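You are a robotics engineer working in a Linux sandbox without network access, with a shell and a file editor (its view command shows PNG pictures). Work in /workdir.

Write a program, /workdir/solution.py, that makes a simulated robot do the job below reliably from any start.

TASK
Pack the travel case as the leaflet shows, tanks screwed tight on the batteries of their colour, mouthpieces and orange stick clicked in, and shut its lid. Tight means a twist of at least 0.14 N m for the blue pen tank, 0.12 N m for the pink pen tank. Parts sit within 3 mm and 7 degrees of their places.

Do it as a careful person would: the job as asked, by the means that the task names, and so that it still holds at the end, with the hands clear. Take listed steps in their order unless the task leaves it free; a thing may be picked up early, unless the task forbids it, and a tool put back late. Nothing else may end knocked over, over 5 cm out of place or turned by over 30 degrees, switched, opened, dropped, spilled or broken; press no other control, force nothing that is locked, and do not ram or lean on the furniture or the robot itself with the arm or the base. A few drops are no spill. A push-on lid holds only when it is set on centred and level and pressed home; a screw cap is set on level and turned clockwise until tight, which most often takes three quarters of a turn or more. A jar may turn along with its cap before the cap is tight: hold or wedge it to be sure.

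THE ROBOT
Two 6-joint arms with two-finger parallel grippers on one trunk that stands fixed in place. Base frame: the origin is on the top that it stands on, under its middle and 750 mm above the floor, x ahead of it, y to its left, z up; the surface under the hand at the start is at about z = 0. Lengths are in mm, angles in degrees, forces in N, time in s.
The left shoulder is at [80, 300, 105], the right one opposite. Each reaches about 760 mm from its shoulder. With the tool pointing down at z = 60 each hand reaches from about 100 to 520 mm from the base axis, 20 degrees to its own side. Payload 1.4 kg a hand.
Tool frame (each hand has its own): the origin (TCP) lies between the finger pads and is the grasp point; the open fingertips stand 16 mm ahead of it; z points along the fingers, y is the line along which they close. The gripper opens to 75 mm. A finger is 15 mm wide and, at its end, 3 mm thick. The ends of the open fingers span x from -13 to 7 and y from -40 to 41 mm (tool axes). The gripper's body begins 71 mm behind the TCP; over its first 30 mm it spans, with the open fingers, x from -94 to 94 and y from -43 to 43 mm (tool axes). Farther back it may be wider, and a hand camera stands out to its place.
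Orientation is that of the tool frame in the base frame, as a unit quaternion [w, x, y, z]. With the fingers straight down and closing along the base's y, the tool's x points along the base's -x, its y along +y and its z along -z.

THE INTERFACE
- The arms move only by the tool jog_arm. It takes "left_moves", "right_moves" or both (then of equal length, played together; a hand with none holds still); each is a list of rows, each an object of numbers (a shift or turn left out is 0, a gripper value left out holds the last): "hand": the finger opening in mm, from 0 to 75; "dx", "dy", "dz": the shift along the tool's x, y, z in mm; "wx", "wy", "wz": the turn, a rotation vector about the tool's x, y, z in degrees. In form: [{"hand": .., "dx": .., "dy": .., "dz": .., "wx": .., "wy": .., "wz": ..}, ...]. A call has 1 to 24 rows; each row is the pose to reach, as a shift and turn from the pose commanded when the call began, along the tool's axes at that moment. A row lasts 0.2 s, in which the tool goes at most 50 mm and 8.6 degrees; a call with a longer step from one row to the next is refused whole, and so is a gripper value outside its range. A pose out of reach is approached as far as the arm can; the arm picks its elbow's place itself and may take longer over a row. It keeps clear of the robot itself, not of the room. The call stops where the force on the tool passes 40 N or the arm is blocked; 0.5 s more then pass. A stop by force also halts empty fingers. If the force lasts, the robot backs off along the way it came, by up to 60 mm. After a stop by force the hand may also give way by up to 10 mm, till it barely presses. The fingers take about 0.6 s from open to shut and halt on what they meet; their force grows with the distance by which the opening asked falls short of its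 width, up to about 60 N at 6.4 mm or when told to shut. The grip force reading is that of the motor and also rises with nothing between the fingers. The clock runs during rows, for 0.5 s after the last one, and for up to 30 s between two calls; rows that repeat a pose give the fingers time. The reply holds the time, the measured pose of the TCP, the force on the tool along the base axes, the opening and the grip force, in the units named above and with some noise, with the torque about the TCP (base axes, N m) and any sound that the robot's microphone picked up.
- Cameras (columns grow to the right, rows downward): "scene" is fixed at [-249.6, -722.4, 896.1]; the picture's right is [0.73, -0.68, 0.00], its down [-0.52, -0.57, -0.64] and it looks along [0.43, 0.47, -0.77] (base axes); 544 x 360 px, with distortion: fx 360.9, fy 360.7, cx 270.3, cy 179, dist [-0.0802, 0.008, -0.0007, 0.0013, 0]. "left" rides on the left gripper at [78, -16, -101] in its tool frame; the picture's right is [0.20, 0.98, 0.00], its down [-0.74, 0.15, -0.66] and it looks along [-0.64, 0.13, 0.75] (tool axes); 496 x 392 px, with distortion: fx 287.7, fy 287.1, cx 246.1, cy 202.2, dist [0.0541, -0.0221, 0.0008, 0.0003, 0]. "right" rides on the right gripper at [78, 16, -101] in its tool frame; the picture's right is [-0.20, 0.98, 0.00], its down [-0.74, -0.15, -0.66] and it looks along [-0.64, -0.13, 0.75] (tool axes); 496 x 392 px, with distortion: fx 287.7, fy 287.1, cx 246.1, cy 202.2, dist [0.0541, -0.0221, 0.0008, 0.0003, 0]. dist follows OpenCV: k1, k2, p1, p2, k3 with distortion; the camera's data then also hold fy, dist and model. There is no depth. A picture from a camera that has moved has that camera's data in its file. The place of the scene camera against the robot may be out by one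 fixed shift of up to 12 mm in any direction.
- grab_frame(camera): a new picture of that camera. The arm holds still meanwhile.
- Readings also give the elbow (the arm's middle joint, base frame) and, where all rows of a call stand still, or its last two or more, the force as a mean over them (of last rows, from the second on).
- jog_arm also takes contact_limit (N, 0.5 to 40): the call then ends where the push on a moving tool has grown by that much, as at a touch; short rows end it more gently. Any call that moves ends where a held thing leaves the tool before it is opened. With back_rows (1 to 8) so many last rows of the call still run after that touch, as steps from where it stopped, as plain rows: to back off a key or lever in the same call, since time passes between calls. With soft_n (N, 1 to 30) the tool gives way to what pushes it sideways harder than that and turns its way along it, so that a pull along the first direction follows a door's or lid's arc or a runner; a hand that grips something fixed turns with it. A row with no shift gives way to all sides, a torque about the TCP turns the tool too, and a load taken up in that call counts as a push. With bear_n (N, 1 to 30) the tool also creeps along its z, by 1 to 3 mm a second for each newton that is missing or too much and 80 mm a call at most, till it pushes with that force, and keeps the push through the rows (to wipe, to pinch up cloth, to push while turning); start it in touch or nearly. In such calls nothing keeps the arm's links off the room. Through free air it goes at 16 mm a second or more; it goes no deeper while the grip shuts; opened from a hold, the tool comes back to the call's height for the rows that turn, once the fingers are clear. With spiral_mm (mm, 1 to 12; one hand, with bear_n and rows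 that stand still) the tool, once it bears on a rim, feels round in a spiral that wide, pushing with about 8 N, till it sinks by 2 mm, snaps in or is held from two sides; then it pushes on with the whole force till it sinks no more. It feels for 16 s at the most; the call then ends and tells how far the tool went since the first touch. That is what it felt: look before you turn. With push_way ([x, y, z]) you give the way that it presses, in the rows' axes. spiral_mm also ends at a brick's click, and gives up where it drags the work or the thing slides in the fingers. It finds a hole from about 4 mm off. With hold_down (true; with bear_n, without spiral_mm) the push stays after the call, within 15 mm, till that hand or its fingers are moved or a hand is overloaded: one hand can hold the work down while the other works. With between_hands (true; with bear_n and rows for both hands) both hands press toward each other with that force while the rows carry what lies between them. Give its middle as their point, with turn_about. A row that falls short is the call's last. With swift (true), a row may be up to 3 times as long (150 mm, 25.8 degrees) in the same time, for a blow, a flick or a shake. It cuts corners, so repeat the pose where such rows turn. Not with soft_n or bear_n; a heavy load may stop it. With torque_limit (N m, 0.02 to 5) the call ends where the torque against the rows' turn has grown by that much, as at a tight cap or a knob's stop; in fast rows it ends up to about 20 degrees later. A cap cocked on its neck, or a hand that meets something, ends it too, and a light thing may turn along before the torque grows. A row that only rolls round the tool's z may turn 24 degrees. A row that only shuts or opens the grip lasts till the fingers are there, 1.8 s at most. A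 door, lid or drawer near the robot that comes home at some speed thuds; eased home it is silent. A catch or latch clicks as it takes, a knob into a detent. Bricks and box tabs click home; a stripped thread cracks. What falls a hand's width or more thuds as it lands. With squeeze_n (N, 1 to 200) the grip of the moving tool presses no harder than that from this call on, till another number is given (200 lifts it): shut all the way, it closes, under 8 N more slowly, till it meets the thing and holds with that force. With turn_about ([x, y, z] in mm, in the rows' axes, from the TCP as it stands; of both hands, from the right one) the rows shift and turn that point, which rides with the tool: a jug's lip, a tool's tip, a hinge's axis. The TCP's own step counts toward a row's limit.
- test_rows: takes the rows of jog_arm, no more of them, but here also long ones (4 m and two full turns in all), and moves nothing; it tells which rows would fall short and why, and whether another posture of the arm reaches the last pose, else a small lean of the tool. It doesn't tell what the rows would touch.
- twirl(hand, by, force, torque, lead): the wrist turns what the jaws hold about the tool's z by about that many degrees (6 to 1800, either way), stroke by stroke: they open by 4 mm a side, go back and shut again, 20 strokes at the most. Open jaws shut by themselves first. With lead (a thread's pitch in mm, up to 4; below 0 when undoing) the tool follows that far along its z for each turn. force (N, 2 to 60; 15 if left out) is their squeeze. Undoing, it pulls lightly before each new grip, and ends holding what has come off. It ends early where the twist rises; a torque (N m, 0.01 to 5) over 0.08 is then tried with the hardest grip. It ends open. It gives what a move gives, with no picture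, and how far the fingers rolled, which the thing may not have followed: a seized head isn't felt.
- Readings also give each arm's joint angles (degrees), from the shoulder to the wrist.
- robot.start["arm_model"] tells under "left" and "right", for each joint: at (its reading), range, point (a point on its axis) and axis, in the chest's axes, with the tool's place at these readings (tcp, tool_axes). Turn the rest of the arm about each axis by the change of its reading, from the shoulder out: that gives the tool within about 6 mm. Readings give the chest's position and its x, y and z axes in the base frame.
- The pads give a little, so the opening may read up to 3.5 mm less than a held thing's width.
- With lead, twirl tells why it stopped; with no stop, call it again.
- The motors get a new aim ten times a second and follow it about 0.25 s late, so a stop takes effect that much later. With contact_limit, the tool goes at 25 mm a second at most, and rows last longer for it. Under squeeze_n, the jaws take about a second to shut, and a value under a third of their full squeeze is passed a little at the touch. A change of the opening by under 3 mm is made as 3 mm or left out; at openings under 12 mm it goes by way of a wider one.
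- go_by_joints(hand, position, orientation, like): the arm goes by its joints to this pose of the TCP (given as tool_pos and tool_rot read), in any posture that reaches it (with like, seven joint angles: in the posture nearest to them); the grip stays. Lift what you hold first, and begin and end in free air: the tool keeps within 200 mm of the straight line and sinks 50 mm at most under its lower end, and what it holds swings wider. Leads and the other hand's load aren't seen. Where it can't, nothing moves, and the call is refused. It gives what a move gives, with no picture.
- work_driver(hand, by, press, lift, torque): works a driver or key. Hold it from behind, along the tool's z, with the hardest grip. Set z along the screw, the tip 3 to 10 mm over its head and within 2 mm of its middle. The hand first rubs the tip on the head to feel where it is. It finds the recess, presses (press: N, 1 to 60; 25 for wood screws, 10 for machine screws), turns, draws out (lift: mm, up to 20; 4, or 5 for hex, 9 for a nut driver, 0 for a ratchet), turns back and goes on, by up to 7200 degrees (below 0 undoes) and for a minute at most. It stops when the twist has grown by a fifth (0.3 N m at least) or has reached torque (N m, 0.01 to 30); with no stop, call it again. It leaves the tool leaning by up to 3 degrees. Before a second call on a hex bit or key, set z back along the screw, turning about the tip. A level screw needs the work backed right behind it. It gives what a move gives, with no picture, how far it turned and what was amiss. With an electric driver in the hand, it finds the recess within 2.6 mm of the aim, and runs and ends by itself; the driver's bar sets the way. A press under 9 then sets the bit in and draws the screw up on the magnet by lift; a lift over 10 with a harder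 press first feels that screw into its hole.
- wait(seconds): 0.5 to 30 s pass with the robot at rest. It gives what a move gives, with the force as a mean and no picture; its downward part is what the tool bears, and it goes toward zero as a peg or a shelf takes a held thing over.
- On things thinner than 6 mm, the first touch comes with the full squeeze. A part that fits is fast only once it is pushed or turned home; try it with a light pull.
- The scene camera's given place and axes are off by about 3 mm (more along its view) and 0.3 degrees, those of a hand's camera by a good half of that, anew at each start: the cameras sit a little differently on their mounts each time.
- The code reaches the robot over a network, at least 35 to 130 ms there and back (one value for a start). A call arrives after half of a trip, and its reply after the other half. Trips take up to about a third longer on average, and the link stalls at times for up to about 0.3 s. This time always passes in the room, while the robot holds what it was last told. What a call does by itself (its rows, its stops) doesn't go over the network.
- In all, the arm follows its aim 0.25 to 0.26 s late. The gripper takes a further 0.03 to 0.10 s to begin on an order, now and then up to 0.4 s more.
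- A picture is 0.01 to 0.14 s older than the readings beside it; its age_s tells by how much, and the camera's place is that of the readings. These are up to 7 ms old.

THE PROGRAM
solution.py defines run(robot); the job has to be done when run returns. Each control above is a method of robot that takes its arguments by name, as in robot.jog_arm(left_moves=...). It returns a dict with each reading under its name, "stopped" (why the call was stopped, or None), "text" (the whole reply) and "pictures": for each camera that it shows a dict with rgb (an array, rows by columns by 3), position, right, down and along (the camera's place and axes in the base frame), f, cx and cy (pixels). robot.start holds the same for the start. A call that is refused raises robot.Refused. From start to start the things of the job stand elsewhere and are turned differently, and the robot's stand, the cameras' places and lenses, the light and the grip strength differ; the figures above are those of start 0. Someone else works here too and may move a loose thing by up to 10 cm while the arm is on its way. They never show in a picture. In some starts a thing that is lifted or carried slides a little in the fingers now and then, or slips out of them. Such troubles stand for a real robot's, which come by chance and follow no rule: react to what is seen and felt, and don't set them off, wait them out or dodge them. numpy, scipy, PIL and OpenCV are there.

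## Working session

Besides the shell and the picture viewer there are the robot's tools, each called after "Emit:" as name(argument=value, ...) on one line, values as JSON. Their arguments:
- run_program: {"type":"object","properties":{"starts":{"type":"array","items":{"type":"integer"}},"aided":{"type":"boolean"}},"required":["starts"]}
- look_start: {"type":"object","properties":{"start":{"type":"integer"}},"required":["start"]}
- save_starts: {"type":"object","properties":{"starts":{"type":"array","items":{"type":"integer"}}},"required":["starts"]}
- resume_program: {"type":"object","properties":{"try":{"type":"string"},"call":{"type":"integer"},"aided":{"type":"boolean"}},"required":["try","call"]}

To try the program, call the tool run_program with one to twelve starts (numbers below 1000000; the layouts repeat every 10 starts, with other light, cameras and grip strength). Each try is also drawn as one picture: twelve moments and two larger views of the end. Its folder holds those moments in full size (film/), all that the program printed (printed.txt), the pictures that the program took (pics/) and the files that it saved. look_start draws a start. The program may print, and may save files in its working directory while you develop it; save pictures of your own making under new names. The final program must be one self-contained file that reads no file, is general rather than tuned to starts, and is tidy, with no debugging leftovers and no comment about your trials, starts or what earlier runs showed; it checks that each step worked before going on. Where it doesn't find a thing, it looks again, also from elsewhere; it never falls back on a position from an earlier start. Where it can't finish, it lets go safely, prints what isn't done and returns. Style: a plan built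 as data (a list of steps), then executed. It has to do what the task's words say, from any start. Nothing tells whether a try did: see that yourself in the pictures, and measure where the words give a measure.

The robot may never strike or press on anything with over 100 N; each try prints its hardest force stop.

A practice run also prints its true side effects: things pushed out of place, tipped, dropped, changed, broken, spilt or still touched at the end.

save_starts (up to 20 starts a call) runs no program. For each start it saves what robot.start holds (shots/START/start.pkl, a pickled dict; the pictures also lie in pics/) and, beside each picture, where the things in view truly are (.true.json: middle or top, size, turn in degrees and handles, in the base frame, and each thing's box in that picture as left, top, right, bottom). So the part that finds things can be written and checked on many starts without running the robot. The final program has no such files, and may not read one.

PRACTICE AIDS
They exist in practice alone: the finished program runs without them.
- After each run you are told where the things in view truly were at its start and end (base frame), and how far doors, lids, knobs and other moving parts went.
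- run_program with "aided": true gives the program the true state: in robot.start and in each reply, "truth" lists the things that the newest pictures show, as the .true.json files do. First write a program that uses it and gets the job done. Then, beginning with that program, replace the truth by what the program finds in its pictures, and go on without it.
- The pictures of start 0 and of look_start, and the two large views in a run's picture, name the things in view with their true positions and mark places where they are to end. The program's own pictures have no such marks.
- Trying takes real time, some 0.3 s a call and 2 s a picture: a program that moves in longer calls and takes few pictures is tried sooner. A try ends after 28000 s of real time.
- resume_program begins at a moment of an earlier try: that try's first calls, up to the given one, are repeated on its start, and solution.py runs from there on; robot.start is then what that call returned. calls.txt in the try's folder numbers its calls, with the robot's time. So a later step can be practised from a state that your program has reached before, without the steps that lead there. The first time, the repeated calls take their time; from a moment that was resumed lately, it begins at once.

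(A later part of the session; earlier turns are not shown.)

View /workdir/v/scenes0.png

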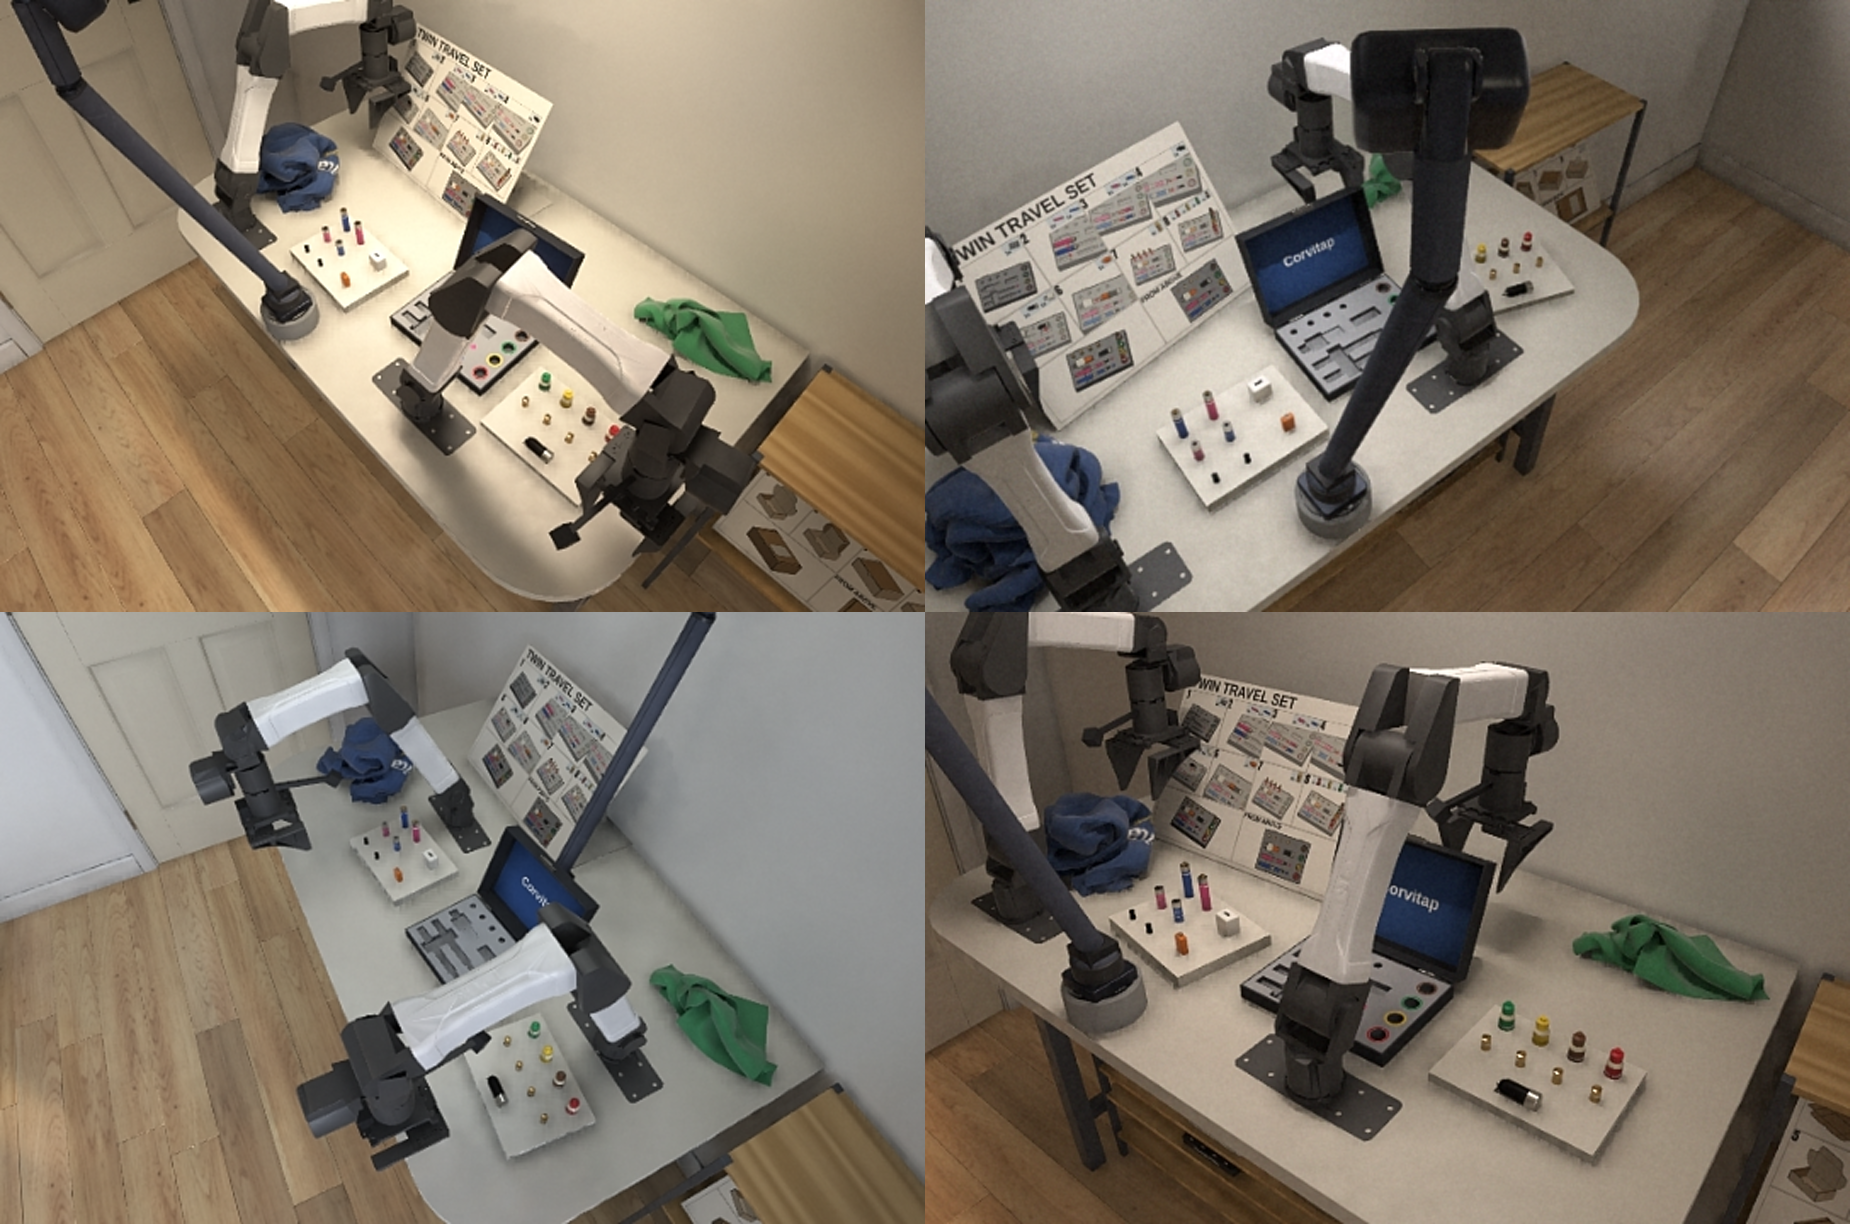

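View /workdir/v/scenes1.png

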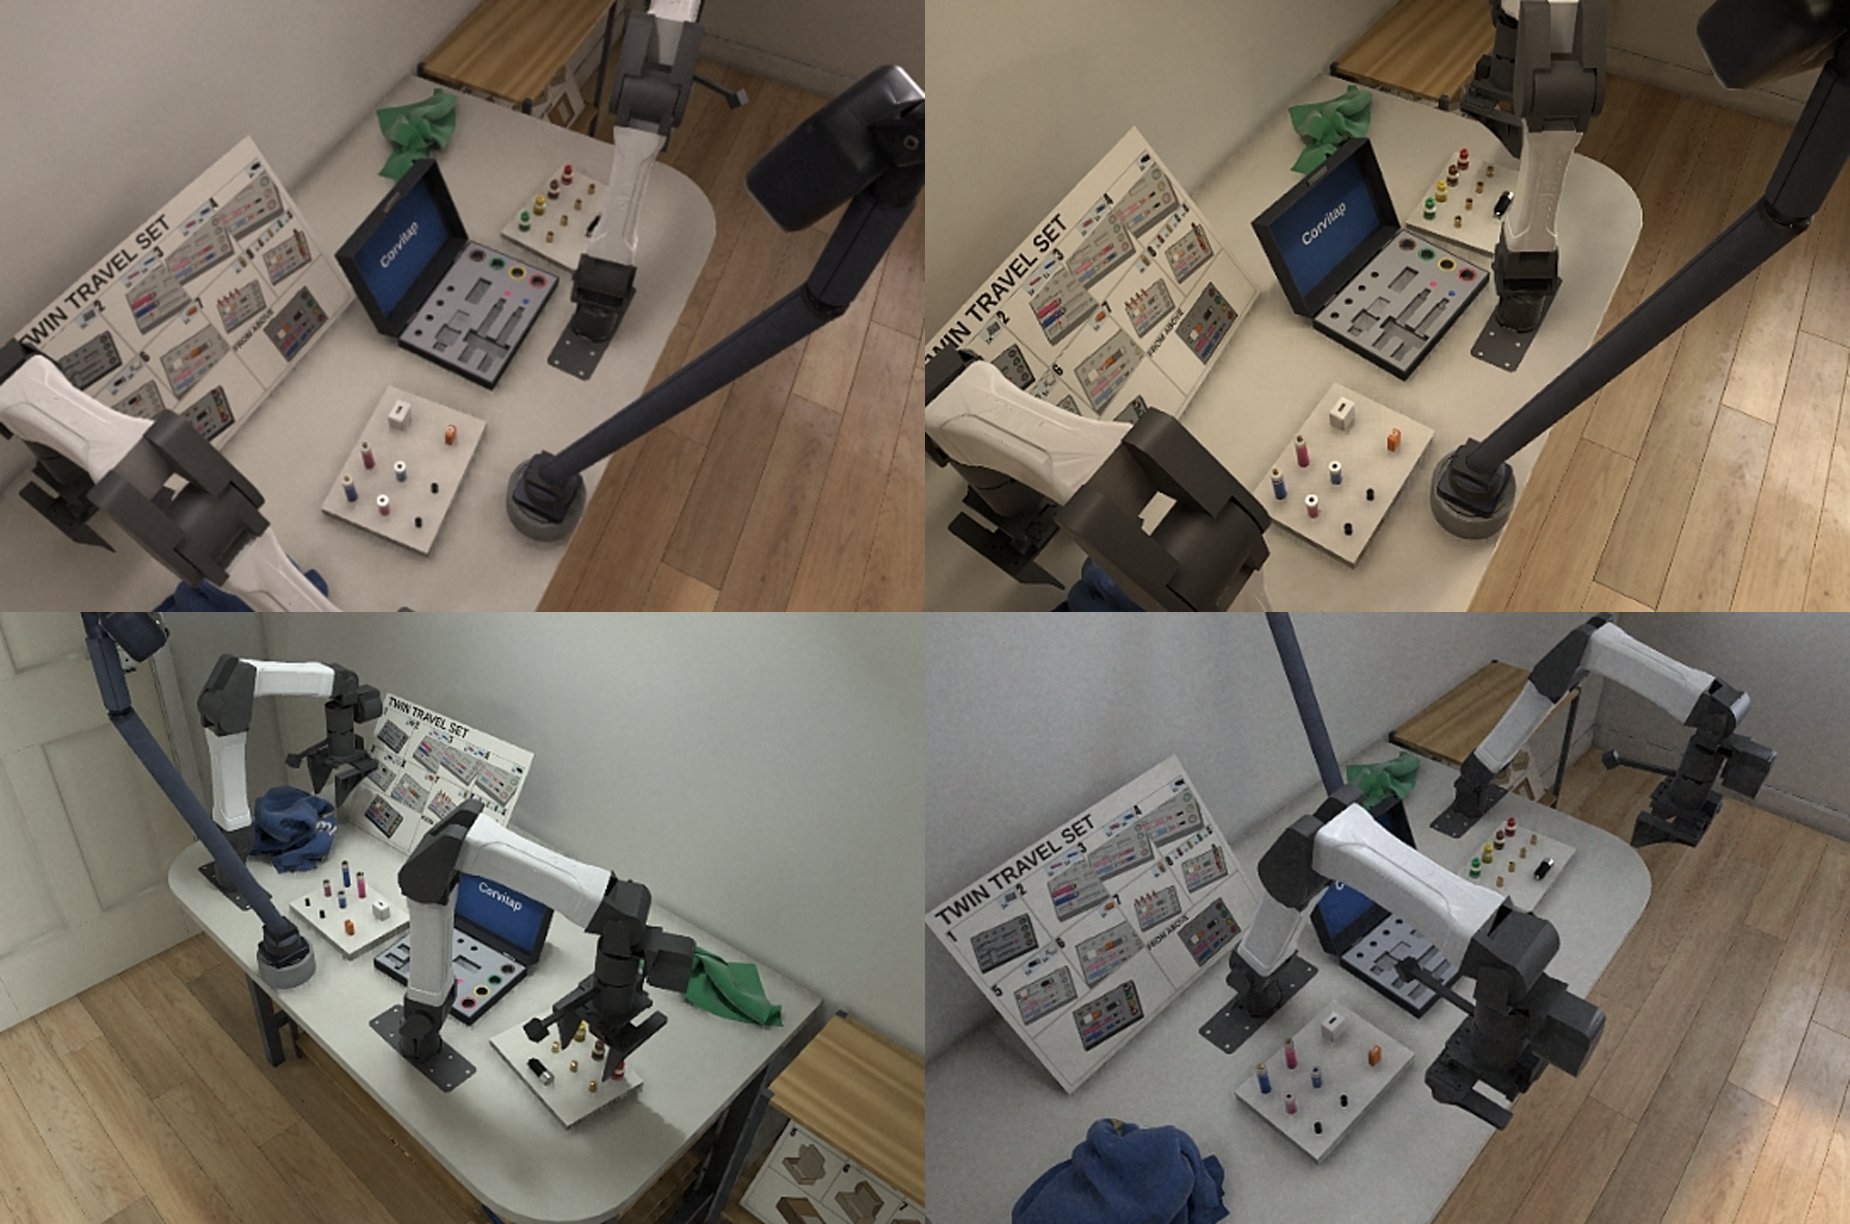

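```bash
cd /workdir; python3 - <<'E'
import json
for i in range(10):
  for c in ['scene','left','right']:
    for t in json.load(open(f'shots/{i}/pics/000_{c}.true.json'))['things']:
        if 'size' not in t or t['name'] not in ('blue pen battery','blue pen tank','brass pen coil','cherry refill','menthol refill','orange charging stick','pink pen battery','pink pen tank','short car plug','tobacco refill','vanilla refill','white wall plug','black mouthpiece','travel case'): print(i,c,t)
import pickle
for i in (0,1,2,7):
    d=pickle.load(open(f'shots/{i}/start.pkl','rb'))
    print(d['arm_model']['left'])
E
cat > explore_lib.py <<'E'
import numpy as np, pickle, math
from scipy.spatial.transform import Rotation as Rot
DOWN=np.diag([-1.,1,-1])
def rot(axis,deg):
    a=np.array({'x':(1,0,0),'y':(0,1,0),'z':(0,0,1)}[axis] if isinstance(axis,str) else axis,float)
    return Rot.from_rotvec(a/np.linalg.norm(a)*np.radians(deg)).as_matrix()
def q2m(q): return Rot.from_quat([q[1],q[2],q[3],q[0]]).as_matrix()
def m2q(R):
    q=Rot.from_matrix(R).as_quat(); return [float(q[3]),float(q[0]),float(q[1]),float(q[2])]
def rv(R): return np.degrees(Rot.from_matrix(R).as_rotvec())
class Bot:
    def __init__(s,robot):
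        s.r=robot; s.last=robot.start; s.log=[]; s.n=0
    def pose(s,h): return np.array(s.last[h+'_tool_pos']),q2m(s.last[h+'_tool_rot'])
    def call(s,name,**k):
        s.last=getattr(s.r,name)(**k); s.n+=1
        s.log.append((name,k,s.last)); return s.last
    def move(s,h,p,R,hand=None,step=30,ang=7,**k):
        p0,R0=s.pose(h)
        d=R0.T@(np.array(p)-p0); w=rv(R0.T@R)
        n=max(1,math.ceil(np.linalg.norm(d)/step),math.ceil(np.linalg.norm(w)/ang))
        if n>24:
            f=0.5
            s.move(h,p0+(np.array(p)-p0)*f,R0@Rot.from_rotvec(np.radians(w*f)).as_matrix(),hand,step,ang,**k)
            return s.move(h,p,R,hand,step,ang,**k)
        rows=[dict(zip(('dx','dy','dz','wx','wy','wz'),map(float,np.r_[d,w]*(i+1)/n))) for i in range(n)]
        if hand is not None:
            for r in rows: r['hand']=hand
        r=s.call('jog_arm',**{h+'_moves':rows},**k)
        p1,R1=s.pose(h)
        print(s.n,h,'move',np.round(p,1),'err',np.round(p1-p,1),np.round(rv(R1@R.T),1),'F',r[h+'_force'],'q',r[h+'_joint angles'],r['stopped'],list(r.get('pictures',{})))
        return r
    def grab(s,c):
        r=s.call('grab_frame',camera=c); return r['pictures'][c]
    def save(s): pickle.dump((s.r.start,s.log),open('log.pkl','wb'))
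E
cat explore_lib.py > solution.py; cat >> solution.py <<'E'
def run(robot):
    b=Bot(robot)
    print([a for a in dir(robot) if not a.startswith('_')])
    try:
        p,R=b.pose('left')
        r=b.move('left',p+[0,0,100],DOWN)
        print(r['text']); print(r.keys())
        for (x,y,z,pitch,yaw) in [(300,150,230,55,0),(350,230,220,60,0),(350,130,220,60,0),(360,30,220,60,-10),(330,20,130,55,-10),(330,130,130,55,-5),(330,230,130,55,0)]:
            b.move('left',[x,y,z],rot('z',yaw)@rot('y',-pitch)@DOWN)
            b.grab('left')
        print(b.last['text']); print(b.last.get('truth'))
    finally: b.save()
E
```

```text
2 scene {'name': 'refill holder', 'centre': [229.0, 292.0, 7.0], 'size': [200.0, 150.0, 14.0], 'yaw': 85.0, 'tilt': 0, 'foot_top_z': [0.0, 14.0], 'box': [270, 235, 351, 322]}
2 left {'name': 'refill holder', 'centre': [229.0, 292.0, 7.0], 'size': [200.0, 150.0, 14.0], 'yaw': 85.0, 'tilt': 0, 'foot_top_z': [0.0, 14.0]}
2 right {'name': 'refill holder', 'centre': [229.0, 292.0, 7.0], 'size': [200.0, 150.0, 14.0], 'yaw': 85.0, 'tilt': 0, 'foot_top_z': [0.0, 14.0]}
9 scene {'name': 'travel case lid', 'centre': [348.0, -247.0, 88.0], 'moves': 'turns', 'axis': [0.06, 1.0, 0.0], 'pivot': [293.0, -244.0, 22.0], 'now': 112.0, 'shut_open': [0.0, 112.0], 'box': [251, 126, 327, 200]}
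9 left {'name': 'travel case lid', 'centre': [348.0, -247.0, 88.0], 'moves': 'turns', 'axis': [0.06, 1.0, 0.0], 'pivot': [293.0, -244.0, 22.0], 'now': 112.0, 'shut_open': [0.0, 112.0]}
9 right {'name': 'travel case lid', 'centre': [348.0, -247.0, 88.0], 'moves': 'turns', 'axis': [0.06, 1.0, 0.0], 'pivot': [293.0, -244.0, 22.0], 'now': 112.0, 'shut_open': [0.0, 112.0], 'box': [-18, -4, 510, 234]}
{'at': [0.41, 25.68, 0.0, 75.1, 79.89, 89.65, 0.43], 'range': [[-148.0, 173.0], [-88.0, 118.0], [0.0, 0.0], [2.0, 175.0], [-88.0, 88.0], [2.0, 178.0], [-118.0, 118.0]], 'point': [[60.0, 300.0, -40.9], [80.0, 299.8, 0.0], [80.0, 299.8, 0.0], [194.4, 299.0, 238.0], [446.3, 297.2, 251.1], [484.9, 297.0, 176.6], [445.0, 297.0, 141.8]], 'axis': [[0.0, 0.0, -1.0], [0.0072, 1.0, 0.0], [0.0, 0.0, 0.0], [0.0072, 1.0, 0.0], [0.0072, 1.0, 0.0], [0.9999, -0.0072, -0.0117], [0.0117, 0.006, 0.9999]], 'slides': [False, False, False, False, False, False, False], 'tcp': [399.5, 296.2, 11.3], 'tool_axes': [[-0.9999, -0.0004, 0.0117], [-0.0004, 1.0, -0.006], [-0.0117, -0.006, -0.9999]]}
{'at': [0.47, 4.54, 0.0, 100.99, 74.65, 89.73, 0.52], 'range': [[-148.0, 173.0], [-88.0, 118.0], [0.0, 0.0], [2.0, 175.0], [-88.0, 88.0], [2.0, 178.0], [-118.0, 118.0]], 'point': [[60.0, 300.0, -40.9], [80.0, 299.8, 0.0], [80.0, 299.8, 0.0], [100.9, 299.6, 263.2], [353.0, 297.6, 255.4], [392.3, 297.3, 181.3], [352.7, 297.4, 146.1]], 'axis': [[0.0, 0.0, -1.0], [0.0082, 1.0, 0.0], [0.0, 0.0, 0.0], [0.0082, 1.0, 0.0], [0.0082, 1.0, 0.0], [1.0, -0.0082, -0.0031], [0.0031, 0.0047, 1.0]], 'slides': [False, False, False, False, False, False, False], 'tcp': [308.2, 296.8, 15.3], 'tool_axes': [[-1.0, -0.0008, 0.0031], [-0.0008, 1.0, -0.0047], [-0.0031, -0.0047, -1.0]]}
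{'at': [0.41, 25.65, 0.0, 75.92, 79.61, 89.61, 0.42], 'range': [[-148.0, 173.0], [-88.0, 118.0], [0.0, 0.0], [2.0, 175.0], [-88.0, 88.0], [2.0, 178.0], [-118.0, 118.0]], 'point': [[60.0, 300.0, -40.9], [80.0, 299.8, 0.0], [80.0, 299.8, 0.0], [194.3, 299.0, 238.0], [446.3, 297.2, 247.6], [484.3, 296.9, 172.8], [444.1, 297.0, 138.4]], 'axis': [[0.0, 0.0, -1.0], [0.0072, 1.0, 0.0], [0.0, 0.0, 0.0], [0.0072, 1.0, 0.0], [0.0072, 1.0, 0.0], [0.9998, -0.0072, -0.0206], [0.0206, 0.0067, 0.9998]], 'slides': [False, False, False, False, False, False, False], 'tcp': [397.4, 296.1, 8.3], 'tool_axes': [[-0.9998, -0.0001, 0.0206], [-0.0002, 1.0, -0.0067], [-0.0206, -0.0067, -0.9998]]}
{'at': [0.41, 25.52, 0.0, 75.61, 79.64, 89.7, 0.49], 'range': [[-148.0, 173.0], [-88.0, 118.0], [0.0, 0.0], [2.0, 175.0], [-88.0, 88.0], [2.0, 178.0], [-118.0, 118.0]], 'point': [[60.0, 300.0, -40.9], [80.0, 299.8, 0.0], [80.0, 299.8, 0.0], [193.8, 299.0, 238.3], [445.7, 297.2, 249.8], [484.2, 297.0, 175.3], [444.2, 297.1, 140.5]], 'axis': [[0.0, 0.0, -1.0], [0.0071, 1.0, 0.0], [0.0, 0.0, 0.0], [0.0071, 1.0, 0.0], [0.0071, 1.0, 0.0], [0.9999, -0.0071, -0.0136], [0.0136, 0.0052, 0.9999]], 'slides': [False, False, False, False, False, False, False], 'tcp': [398.5, 296.3, 10.1], 'tool_axes': [[-0.9999, -0.0014, 0.0136], [-0.0015, 1.0, -0.0051], [-0.0136, -0.0052, -0.9999]]}
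```

Emit:
run_program(starts=[1], aided=true)

```text
start 1: the program crashed; ended at 3 s after 3 calls; force stops 0; side effects: none; picture: runs/003_start1/film.png
truly, at the start (base frame, mm): travel case middle [216.0, -208.0, 11.0], turned -93.0 degrees; blue pen battery middle [215.0, 110.0, 41.0], turned -90.0 degrees; pink pen battery middle [215.0, 60.0, 41.0], turned -90.0 degrees; white wall plug middle [205.0, -15.0, 27.0], turned -180.0 degrees; short car plug middle [119.0, -474.0, 21.0], turned 161.0 degrees; tobacco refill middle [204.0, -527.0, 27.0], turned -109.0 degrees; brass pen coil middle [173.0, -468.0, 18.0], turned -109.0 degrees; vanilla refill middle [219.0, -484.0, 27.0], turned -109.0 degrees; brass pen coil middle [158.0, -511.0, 18.0], turned -109.0 degrees; cherry refill middle [189.0, -571.0, 27.0], turned -109.0 degrees; brass pen coil middle [143.0, -555.0, 18.0], turned -109.0 degrees; blue pen tank middle [168.0, 60.0, 31.0], turned -90.0 degrees; black mouthpiece middle [120.0, 110.0, 24.0], turned -90.0 degrees; pink pen tank middle [168.0, 110.0, 31.0], turned -90.0 degrees; black mouthpiece middle [120.0, 60.0, 24.0], turned -90.0 degrees; orange charging stick middle [130.0, -15.0, 29.0], turned 180.0 degrees
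truly, at the end (base frame, mm): travel case middle [216.0, -208.0, 11.0], turned -93.0 degrees; blue pen battery middle [215.0, 110.0, 41.0], turned -90.0 degrees; pink pen battery middle [215.0, 60.0, 41.0], turned -90.0 degrees; white wall plug middle [205.0, -15.0, 27.0], turned -180.0 degrees; short car plug middle [119.0, -474.0, 21.0], turned 161.0 degrees; tobacco refill middle [204.0, -527.0, 27.0], turned -109.0 degrees; brass pen coil middle [173.0, -468.0, 18.0], turned -109.0 degrees; vanilla refill middle [219.0, -484.0, 27.0], turned -109.0 degrees; brass pen coil middle [158.0, -511.0, 18.0], turned -109.0 degrees; cherry refill middle [189.0, -571.0, 27.0], turned -109.0 degrees; brass pen coil middle [143.0, -555.0, 18.0], turned -109.0 degrees; blue pen tank middle [168.0, 60.0, 31.0], turned -90.0 degrees; black mouthpiece middle [120.0, 110.0, 24.0], turned -90.0 degrees; pink pen tank middle [168.0, 110.0, 31.0], turned -90.0 degrees; black mouthpiece middle [120.0, 60.0, 24.0], turned -90.0 degrees; orange charging stick middle [130.0, -15.0, 29.0], turned 180.0 degrees
['Refused', 'start']
1 left move [308.2 296.6 220.1] err [  6.4  -1.  -43.1] [-0.1 -1.6 -0.2] F [3.0, 1.2, 2.6] q [0.8, 5.3, 0.0, 86.8, 86.2, 89.9, 0.6] None []
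clock: 1.2
left_tool_pos: [314.6, 295.6, 177.0]
left_tool_rot: [0.014, 0.002, 1.0, -0.001]
left_force: [3.0, 1.2, 2.6]
left_wrist_torque: [-0.08, -0.03, -0.04]
left_gripper_width: 75.0
left_finger_force: 0.1
left_joint angles: [0.8, 5.3, 0.0, 86.8, 86.2, 89.9, 0.6]
left_elbow: [104.9, 299.1, 368.0]
left hand out of reach, approached as far as the arm can: row 3 (row 3: joint 4 at its end (1 is at the shoulder); short by 17.0 mm and 0.0 degrees)
right_tool_pos: [396.9, -296.5, 126.0]
right_tool_rot: [-0.009, -0.004, 1.0, 0.004]
right_force: [-0.7, -0.2, -0.3]
right_wrist_torque: [0.0, 0.04, -0.02]
right_gripper_width: 75.0
right_finger_force: 0.1
right_joint angles: [0.4, 25.5, 0.0, 73.2, 82.2, 89.6, 0.0]
right_elbow: [193.9, -299.1, 342.9]
left joints allow a turn about the tool's z of: [120.0, -120.0]
chest position: [-0.1, 0.0, 104.9]
chest axes: [[1.0, 0.0, 0.0], [0.0, 1.0, 0.0], [0.0, 0.0, 1.0]]
dict_keys(['stopped', 'text', 'clock', 'left_tool_pos', 'left_tool_rot', 'left_force', 'left_wrist_torque', 'left_gripper_width', 'left_finger_force', 'left_joint angles', 'left_elbow', 'left hand out of reach, approached as far as the arm can', 'right_tool_pos', 'right_tool_rot', 'right_force', 'right_wrist_torque', 'right_gripper_width', 'right_finger_force', 'right_joint angles', 'right_elbow', "left joints allow a turn about the tool's z of", 'chest position', 'chest axes', 'truth', 'pictures'])
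2 left move [300 150 230] err [-4.6  0.5  0.6] [0.5 1.7 0.5] F [1.3, -1.1, 3.1] q [49.7, -24.6, 0.0, 110.7, 53.5, 128.3, 35.4] None []
Traceback (most recent call last):
  File "solution.py", line 44, in run
    b.move('left',[x,y,z],rot('z',yaw)@rot('y',-pitch)@DOWN)
    ~~~~~~^^^^^^^^^^^^^^^^^^^^^^^^^^^^^^^^^^^^^^^^^^^^^^^^^^
  File "solution.py", line 19, in move
    p0,R0=s.pose(h)
          ~~~~~~^^^
  File "solution.py", line 14, in pose
    def pose(s,h): return np.array(s.last[h+'_tool_pos']),q2m(s.last[h+'_tool_rot'])
                                   ~~~~~~^^^^^^^^^^^^^^^
KeyError: 'left_tool_pos'
```

```bash
cd /workdir; python3 - <<'E'
s=open('explore_lib.py').read()
s=s.replace("""        s.last=getattr(s.r,name)(**k); s.n+=1
        s.log.append((name,k,s.last)); return s.last""","""        r=getattr(s.r,name)(**k); s.n+=1
        if 'left_tool_pos' in r: s.last=r
        s.log.append((name,k,r)); return r""")
open('explore_lib.py','w').write(s)
E
cat explore_lib.py > solution.py; cat >> solution.py <<'E'
def run(robot):
    b=Bot(robot)
    try:
        for (x,y,z,pitch,yaw) in [(300,150,230,55,0),(350,230,220,60,0),(350,130,220,60,0),(360,30,220,60,-10),(330,20,130,55,-10),(330,130,130,55,-5),(330,230,130,55,0)]:
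            b.move('left',[x,y,z],rot('z',yaw)@rot('y',-pitch)@DOWN)
            b.grab('left')
        r=b.log[-1][2]; print(r['text']); print(r.keys()); print(r.get('truth'))
    finally: b.save()
E
```

```text
(no output)
```

Emit:
run_program(starts=[1], aided=true)

```text
start 1: the program ran to its end; ended at 11 s after 14 calls; force stops 0; side effects: none; picture: runs/004_start1/film.png
truly, at the start (base frame, mm): travel case middle [216.0, -208.0, 11.0], turned -93.0 degrees; blue pen battery middle [215.0, 110.0, 41.0], turned -90.0 degrees; pink pen battery middle [215.0, 60.0, 41.0], turned -90.0 degrees; white wall plug middle [205.0, -15.0, 27.0], turned -180.0 degrees; short car plug middle [119.0, -474.0, 21.0], turned 161.0 degrees; tobacco refill middle [204.0, -527.0, 27.0], turned -109.0 degrees; brass pen coil middle [173.0, -468.0, 18.0], turned -109.0 degrees; vanilla refill middle [219.0, -484.0, 27.0], turned -109.0 degrees; brass pen coil middle [158.0, -511.0, 18.0], turned -109.0 degrees; cherry refill middle [189.0, -571.0, 27.0], turned -109.0 degrees; brass pen coil middle [143.0, -555.0, 18.0], turned -109.0 degrees; blue pen tank middle [168.0, 60.0, 31.0], turned -90.0 degrees; black mouthpiece middle [120.0, 110.0, 24.0], turned -90.0 degrees; pink pen tank middle [168.0, 110.0, 31.0], turned -90.0 degrees; black mouthpiece middle [120.0, 60.0, 24.0], turned -90.0 degrees; orange charging stick middle [130.0, -15.0, 29.0], turned 180.0 degrees
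truly, at the end (base frame, mm): travel case middle [216.0, -208.0, 11.0], turned -93.0 degrees; blue pen battery middle [215.0, 110.0, 41.0], turned -90.0 degrees; pink pen battery middle [215.0, 60.0, 41.0], turned -90.0 degrees; white wall plug middle [205.0, -15.0, 27.0], turned -180.0 degrees; short car plug middle [119.0, -474.0, 21.0], turned 161.0 degrees; tobacco refill middle [204.0, -527.0, 27.0], turned -109.0 degrees; brass pen coil middle [173.0, -468.0, 18.0], turned -109.0 degrees; vanilla refill middle [219.0, -484.0, 27.0], turned -109.0 degrees; brass pen coil middle [158.0, -511.0, 18.0], turned -109.0 degrees; cherry refill middle [189.0, -571.0, 27.0], turned -109.0 degrees; brass pen coil middle [143.0, -555.0, 18.0], turned -109.0 degrees; blue pen tank middle [168.0, 60.0, 31.0], turned -90.0 degrees; black mouthpiece middle [120.0, 110.0, 24.0], turned -90.0 degrees; pink pen tank middle [168.0, 110.0, 31.0], turned -90.0 degrees; black mouthpiece middle [120.0, 60.0, 24.0], turned -90.0 degrees; orange charging stick middle [130.0, -15.0, 29.0], turned 180.0 degrees
.4, 19.9, 122.4, 26.1] None []
13 left move [330 230 130] err [1.2 0.6 0.7] [ 0.  -0.2 -0.3] F [0.8, -2.0, 1.4] q [23.3, -36.5, 0.0, 142.7, 20.9, 108.7, 13.6] None []
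taken
dict_keys(['stopped', 'text', 'taken', 'truth', 'pictures'])
[{'name': 'travel case', 'centre': [216.0, -208.0, 11.0], 'size': [225.0, 160.0, 22.0], 'yaw': -93.0, 'tilt': 0, 'foot_top_z': [0.0, 22.0]}, {'name': 'blue pen battery', 'centre': [215.0, 110.0, 41.0], 'size': [14.0, 14.0, 74.0], 'yaw': -90.0, 'tilt': 0, 'foot_top_z': [4.0, 78.0]}, {'name': 'pink pen battery', 'centre': [215.0, 60.0, 41.0], 'size': [14.0, 14.0, 74.0], 'yaw': -90.0, 'tilt': 0, 'foot_top_z': [4.0, 78.0]}, {'name': 'white wall plug', 'centre': [205.0, -15.0, 27.0], 'size': [22.0, 30.0, 46.0], 'yaw': -180.0, 'tilt': 0, 'foot_top_z': [4.0, 50.0]}, {'name': 'short car plug', 'centre': [119.0, -474.0, 21.0], 'size': [21.0, 21.0, 50.0], 'yaw': 161.0, 'tilt': 90, 'foot_top_z': [11.0, 32.0]}, {'name': 'tobacco refill', 'centre': [204.0, -527.0, 27.0], 'size': [19.0, 19.0, 46.0], 'yaw': -109.0, 'tilt': 0, 'foot_top_z': [4.0, 50.0]}, {'name': 'brass pen coil', 'centre': [173.0, -468.0, 18.0], 'size': [11.0, 11.0, 26.0], 'yaw': -109.0, 'tilt': 0, 'foot_top_z': [5.0, 31.0]}, {'name': 'vanilla refill', 'centre': [219.0, -484.0, 27.0], 'size': [19.0, 19.0, 46.0], 'yaw': -109.0, 'tilt': 0, 'foot_top_z': [4.0, 50.0]}, {'name': 'brass pen coil', 'centre': [158.0, -511.0, 18.0], 'size': [11.0, 11.0, 26.0], 'yaw': -109.0, 'tilt': 0, 'foot_top_z': [5.0, 31.0]}, {'name': 'cherry refill', 'centre': [189.0, -571.0, 27.0], 'size': [19.0, 19.0, 46.0], 'yaw': -109.0, 'tilt': 0, 'foot_top_z': [4.0, 50.0]}, {'name': 'brass pen coil', 'centre': [143.0, -555.0, 18.0], 'size': [11.0, 11.0, 26.0], 'yaw': -109.0, 'tilt': 0, 'foot_top_z': [5.0, 31.0]}, {'name': 'blue pen tank', 'centre': [168.0, 60.0, 31.0], 'size': [14.0, 14.0, 45.0], 'yaw': -90.0, 'tilt': 0, 'foot_top_z': [8.0, 53.0]}, {'name': 'black mouthpiece', 'centre':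 [120.0, 110.0, 24.0], 'size': [9.0, 9.0, 20.0], 'yaw': -90.0, 'tilt': 0, 'foot_top_z': [14.0, 34.0]}, {'name': 'pink pen tank', 'centre': [168.0, 110.0, 31.0], 'size': [14.0, 14.0, 45.0], 'yaw': -90.0, 'tilt': 0, 'foot_top_z': [8.0, 53.0]}, {'name': 'black mouthpiece', 'centre': [120.0, 60.0, 24.0], 'size': [9.0, 9.0, 20.0], 'yaw': -90.0, 'tilt': 0, 'foot_top_z': [14.0, 34.0]}, {'name': 'orange charging stick', 'centre': [130.0, -15.0, 29.0], 'size': [10.0, 18.0, 38.0], 'yaw': 180.0, 'tilt': 0, 'foot_top_z': [10.0, 48.0]}]
```

```bash
cd /workdir; ls runs/004_start1 runs/004_start1/*/ | head -70; cat runs/004_start1/calls.txt | cut -c1-200; grep move runs/004_start1/printed.txt
cat > mont.py <<'E'
import sys,cv2,numpy as np
# mont.py out cols scale flip files...
out,cols,sc,flip=sys.argv[1],int(sys.argv[2]),float(sys.argv[3]),int(sys.argv[4])
ims=[]
for f in sys.argv[5:]:
    im=cv2.imread(f)
    if flip: im=im[::-1,::-1].copy()
    im=cv2.resize(im,None,fx=sc,fy=sc,interpolation=cv2.INTER_CUBIC if sc>1 else cv2.INTER_AREA)
    cv2.putText(im,f.split('/')[-1][:-4],(4,14),0,0.5,(0,255,255),1); ims.append(im)
H=max(i.shape[0] for i in ims);W=max(i.shape[1] for i in ims)
ims=[cv2.copyMakeBorder(i,0,H-i.shape[0],0,W-i.shape[1],0) for i in ims]
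while len(ims)%cols: ims.append(np.zeros_like(ims[0]))
cv2.imwrite(out,np.vstack([np.hstack(ims[i:i+cols]) for i in range(0,len(ims),cols)]))
E
python3 mont.py v/a.png 4 0.9 1 $(ls runs/004_start1/pics/*left.png | tail -7)
```

```text
runs/004_start1:
calls.txt
film
film.png
log.pkl
pics
printed.txt
solution.py

runs/004_start1/film/:
00_0s.png
01_0s.png
02_0s.png
03_6s.png
04_6s.png
05_6s.png
06_6s.png
07_6s.png
08_6s.png
09_11s.png
10_11s.png
11_11s.png

runs/004_start1/pics/:
000_left.json
000_left.png
000_right.json
000_right.png
000_scene.json
000_scene.png
002_left.json
002_left.png
004_left.json
004_left.png
006_left.json
006_left.png
009_left.json
009_left.png
011_left.json
011_left.png
013_left.json
013_left.png
015_left.json
015_left.png
1 2.2 s jog_arm
2 2.2 s grab_frame
3 3.6 s jog_arm
4 3.6 s grab_frame
5 5.0 s jog_arm
6 5.0 s grab_frame
7 6.3 s jog_arm
8 6.4 s grab_frame
9 7.8 s jog_arm
10 7.8 s grab_frame
11 9.2 s jog_arm
12 9.2 s grab_frame
13 10.6 s jog_arm
14 10.6 s grab_frame
1 left move [300 150 230] err [-0.3 -0.4 -0.2] [0.5 0.5 0. ] F [-0.6, 1.1, 0.4] q [49.5, -25.0, 0.0, 112.0, 50.8, 128.5, 33.8] None []
3 left move [350 230 220] err [0.  0.2 0.8] [-0.3 -0.5  0.1] F [-0.1, -2.0, 2.1] q [22.5, -34.1, 0.0, 125.0, 30.6, 109.4, 11.8] None []
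5 left move [350 130 220] err [-0.6  0.6 -1.3] [-0.3 -0.3  0.1] F [-0.9, 3.4, -4.6] q [45.3, -20.0, 0.0, 116.2, 32.8, 128.0, 26.9] None []
7 left move [360  30 220] err [0.2 1.3 0. ] [0.3 0.3 0.2] F [-0.5, 1.7, -2.4] q [54.0, -4.6, 0.0, 103.7, 30.2, 127.2, 26.1] None []
9 left move [330  20 130] err [ 0.8 -1.2  1.7] [-0.2 -0.3 -0.3] F [0.9, 0.8, 1.3] q [58.2, -2.6, 0.0, 118.4, 20.0, 127.5, 32.4] None []
11 left move [330 130 130] err [-1.2 -0.9 -2. ] [0.3 0.2 0.1] F [1.4, -2.4, 0.7] q [45.6, -21.4, 0.0, 134.4, 19.9, 122.4, 26.1] None []
13 left move [330 230 130] err [1.2 0.6 0.7] [ 0.  -0.2 -0.3] F [0.8, -2.0, 1.4] q [23.3, -36.5, 0.0, 142.7, 20.9, 108.7, 13.6] None []
```

View /workdir/v/a.png

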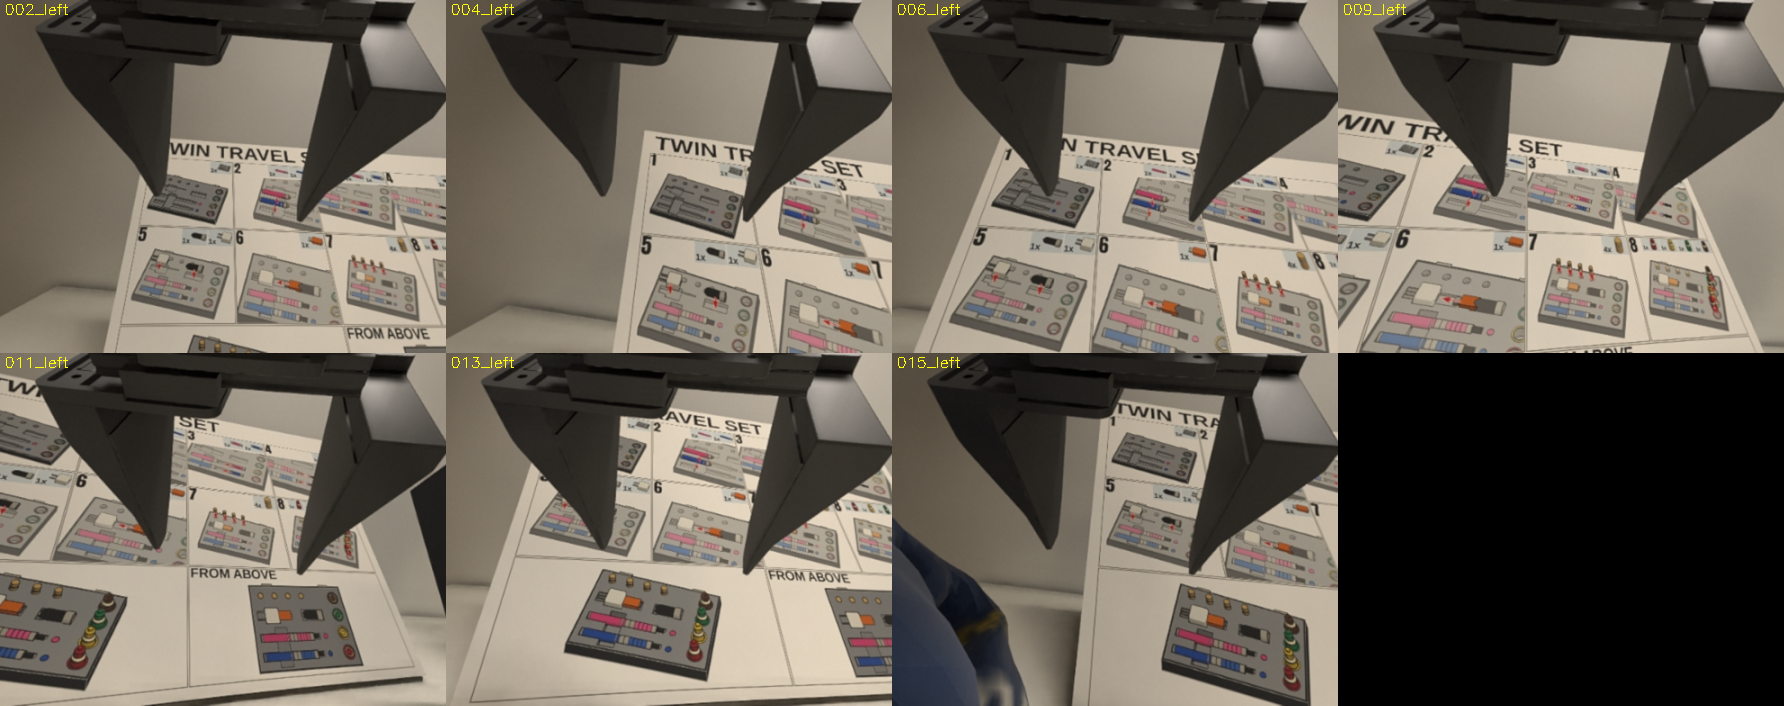

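```bash
cd /workdir; cat explore_lib.py > solution.py; cat >> solution.py <<'E'
def run(robot):
    b=Bot(robot)
    try:
        for (x,y,z,pitch,yaw) in [(300,150,230,55,0),(400,200,250,75,0),(400,110,250,75,0),(400,0,250,75,0),(385,0,190,75,0),(385,110,190,75,0),(385,210,190,75,0),(345,170,115,70,0),(345,10,115,70,0),(300,50,160,40,0)]:
            b.move('left',[x,y,z],rot('z',yaw)@rot('y',-pitch)@DOWN)
            b.grab('left')
        for (x,y,z,pitch,yaw) in [(250,70,130,10,-20),(250,70,120,30,-20),(240,30,110,10,-45),(220,100,110,45,-60),(230,0,80,40,-45),(300,280,150,20,0)]:
            b.move('left',[x,y,z],rot('z',yaw)@rot('y',-pitch)@DOWN)
            b.grab('left')
        b.move('right',[420,-400,160],rot('y',-10)@DOWN)
        for (x,y,z,pitch,yaw) in [(330,-480,160,10,-30),(250,-530,110,10,-30),(220,-520,80,30,-50),(250,-400,200,25,0),(265,-220,200,20,10),(255,-200,120,15,30),(245,-160,70,15,30),(245,-250,70,15,10),(200,-200,60,15,30)]:
            b.move('right',[x,y,z],rot('z',yaw)@rot('y',-pitch)@DOWN)
            b.grab('right')
        b.grab('scene')
    finally: b.save()
E
```

```text
(no output)
```

Emit:
run_program(starts=[1], aided=true)

```text
start 1: the program ran to its end; ended at 42 s after 52 calls; force stops 0; side effects: none; picture: runs/005_start1/film.png
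truly, at the start (base frame, mm): travel case middle [216.0, -208.0, 11.0], turned -93.0 degrees; blue pen battery middle [215.0, 110.0, 41.0], turned -90.0 degrees; pink pen battery middle [215.0, 60.0, 41.0], turned -90.0 degrees; white wall plug middle [205.0, -15.0, 27.0], turned -180.0 degrees; short car plug middle [119.0, -474.0, 21.0], turned 161.0 degrees; tobacco refill middle [204.0, -527.0, 27.0], turned -109.0 degrees; brass pen coil middle [173.0, -468.0, 18.0], turned -109.0 degrees; vanilla refill middle [219.0, -484.0, 27.0], turned -109.0 degrees; brass pen coil middle [158.0, -511.0, 18.0], turned -109.0 degrees; cherry refill middle [189.0, -571.0, 27.0], turned -109.0 degrees; brass pen coil middle [143.0, -555.0, 18.0], turned -109.0 degrees; blue pen tank middle [168.0, 60.0, 31.0], turned -90.0 degrees; black mouthpiece middle [120.0, 110.0, 24.0], turned -90.0 degrees; pink pen tank middle [168.0, 110.0, 31.0], turned -90.0 degrees; black mouthpiece middle [120.0, 60.0, 24.0], turned -90.0 degrees; orange charging stick middle [130.0, -15.0, 29.0], turned 180.0 degrees
truly, at the end (base frame, mm): travel case middle [215.0, -239.0, 11.0], turned -89.0 degrees; blue pen battery middle [202.0, 43.0, 41.0], turned -84.0 degrees; pink pen battery middle [200.0, -4.0, 41.0], turned -93.0 degrees; white wall plug middle [183.0, -78.0, 27.0], turned 174.0 degrees; tobacco refill middle [204.0, -527.0, 27.0], turned -109.0 degrees; vanilla refill middle [219.0, -484.0, 27.0], turned -109.0 degrees; blue pen tank middle [153.0, 0.0, 31.0], turned -92.0 degrees; pink pen tank middle [157.0, 50.0, 31.0], turned -98.0 degrees; black mouthpiece middle [100.0, -13.0, 25.0], turned 32.0 degrees; orange charging stick middle [109.0, -71.0, 29.0], turned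 176.0 degrees; blue staff t-shirt middle [234.0, 350.0, 41.0], its own corners (two of the hem, then the upper outer ends) [[232.0, 481.0, 4.0], [257.0, 331.0, 2.0], [127.0, 446.0, 1.0], [298.0, 434.0, 1.0]], the middle of its top edge [208.0, 220.0, 7.0], 13% lying open; travel case lid middle [350.0, -237.0, 88.0], turned to 112.0 degrees (shut 0.0, open 112.0); pen parts holder middle [153.0, -20.0, 10.0], turned -95.0 degrees; travel case leaflet middle [485.0, 68.0, 133.0], turned -78.0 degrees; refill holder middle [166.0, -490.0, 7.0], turned -109.0 degrees
truly, parts that move: travel case lid turns from 0 (shut) to 112 (open) degrees: 112 at the start, 112 to 112 on the way, 112 at the end
345  10 115] err [ -4.   48.7 -13.7] [17.6  2.3  1.4] F [0.2, 13.3, 3.0] q [62.3, 3.5, 0.0, 126.8, 8.6, 151.5, 26.4] None []
19 left move [300  50 160] err [  0.2 -30.6   8.8] [-16.9  -2.2  -1.5] F [0.9, -4.7, 2.4] q [55.3, -7.5, 0.0, 110.2, 38.2, 114.6, 51.2] None []
21 left move [250  70 130] err [ 0.4 -1.4  1.7] [-0.5 -0.3  0.2] F [-3.4, 1.8, -2.6] q [49.1, 5.7, 0.0, 96.1, 68.9, 94.8, 29.0] None []
23 left move [250  70 120] err [ 1.3  0.  -0.4] [0.2 0.6 0.2] F [3.0, -1.4, 1.4] q [55.0, -8.8, 0.0, 115.4, 48.6, 106.4, 31.7] None []
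25 left move [240  30 110] err [0.5 2.  0.1] [-0.4 -0.4  0.3] F [-3.9, 4.0, -2.1] q [55.6, 11.0, 0.0, 94.9, 63.8, 92.0, 10.6] None []
27 left move [220 100 110] err [-0.9 -1.6  0.3] [0.6 0.  0.1] F [0.8, -3.1, 2.3] q [48.0, -34.8, 0.0, 140.6, 30.3, 81.9, -8.8] None []
29 left move [230   0  80] err [-1.5  5.6 -2.3] [ 0.6 -0.1 -0.8] F [-1.1, 3.2, -0.8] q [64.4, -7.8, 0.0, 128.7, 21.1, 102.1, 14.1] None []
31 left move [300 280 150] err [-0.1 -4.  -3.5] [-0.9  0.2  0.3] F [-3.0, -0.5, -4.1] q [5.5, -15.4, 0.0, 112.8, 62.8, 91.1, 5.7] None []
33 right move [ 420 -400  160] err [-1.5  0.3  0.3] [-0.3  0.1 -0.3] F [-6.0, 1.7, -3.6] q [-14.8, 24.4, 0.0, 65.8, 80.2, 87.8, -14.4] None []
34 right move [ 330 -480  160] err [ 1.8  1.2 -1.5] [0.5 0.  0.4] F [-3.7, 2.4, -2.9] q [-33.4, 12.9, 0.0, 81.7, 75.6, 89.0, -3.7] None []
36 right move [ 250 -530  110] err [ 0.1 -1.9  0.6] [-0.2  0.3 -0.3] F [1.8, -1.6, 1.4] q [-49.6, 6.5, 0.0, 100.1, 64.0, 87.0, -19.1] None []
38 right move [ 220 -520   80] err [0.5 0.1 0.9] [-0.1 -0.1  0.5] F [2.2, -1.9, 1.5] q [-54.8, -17.3, 0.0, 131.7, 35.5, 87.3, -4.6] None []
40 right move [ 250 -400  200] err [-1.2 -1.3 -1.1] [-0.  -0.4 -0.9] F [-2.4, 0.3, -3.7] q [-32.7, -21.8, 0.0, 105.5, 74.3, 76.9, -29.3] None []
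42 right move [ 265 -220  200] err [-1.8  0.6 -0.6] [0.2 0.1 0.4] F [-2.7, -2.0, -3.1] q [22.2, -17.5, 0.0, 101.9, 76.0, 93.7, 11.2] None []
44 right move [ 255 -200  120] err [ 0.6 -0.8  3.1] [-0.5 -0.1 -0.5] F [1.8, 1.5, 2.3] q [27.2, -15.9, 0.0, 117.9, 63.0, 89.9, -2.3] None []
46 right move [ 245 -160   70] err [-1.1  1.5  0.3] [ 0.7 -0.1  0.7] F [-0.3, -2.7, 0.6] q [37.3, -12.4, 0.0, 127.4, 49.6, 91.3, 6.5] None []
48 right move [ 245 -250   70] err [ 2.1  1.4 -1.3] [-0.4 -0.3  0. ] F [2.5, 1.3, 0.5] q [15.8, -21.1, 0.0, 133.8, 52.3, 91.9, 5.4] None []
50 right move [ 200 -200   60] err [ 2.5 -4.8  1.2] [-0.   0.1 -1.8] F [3.3, -0.2, 1.4] q [33.7, -26.4, 0.0, 138.6, 53.0, 91.4, 5.3] None []
```

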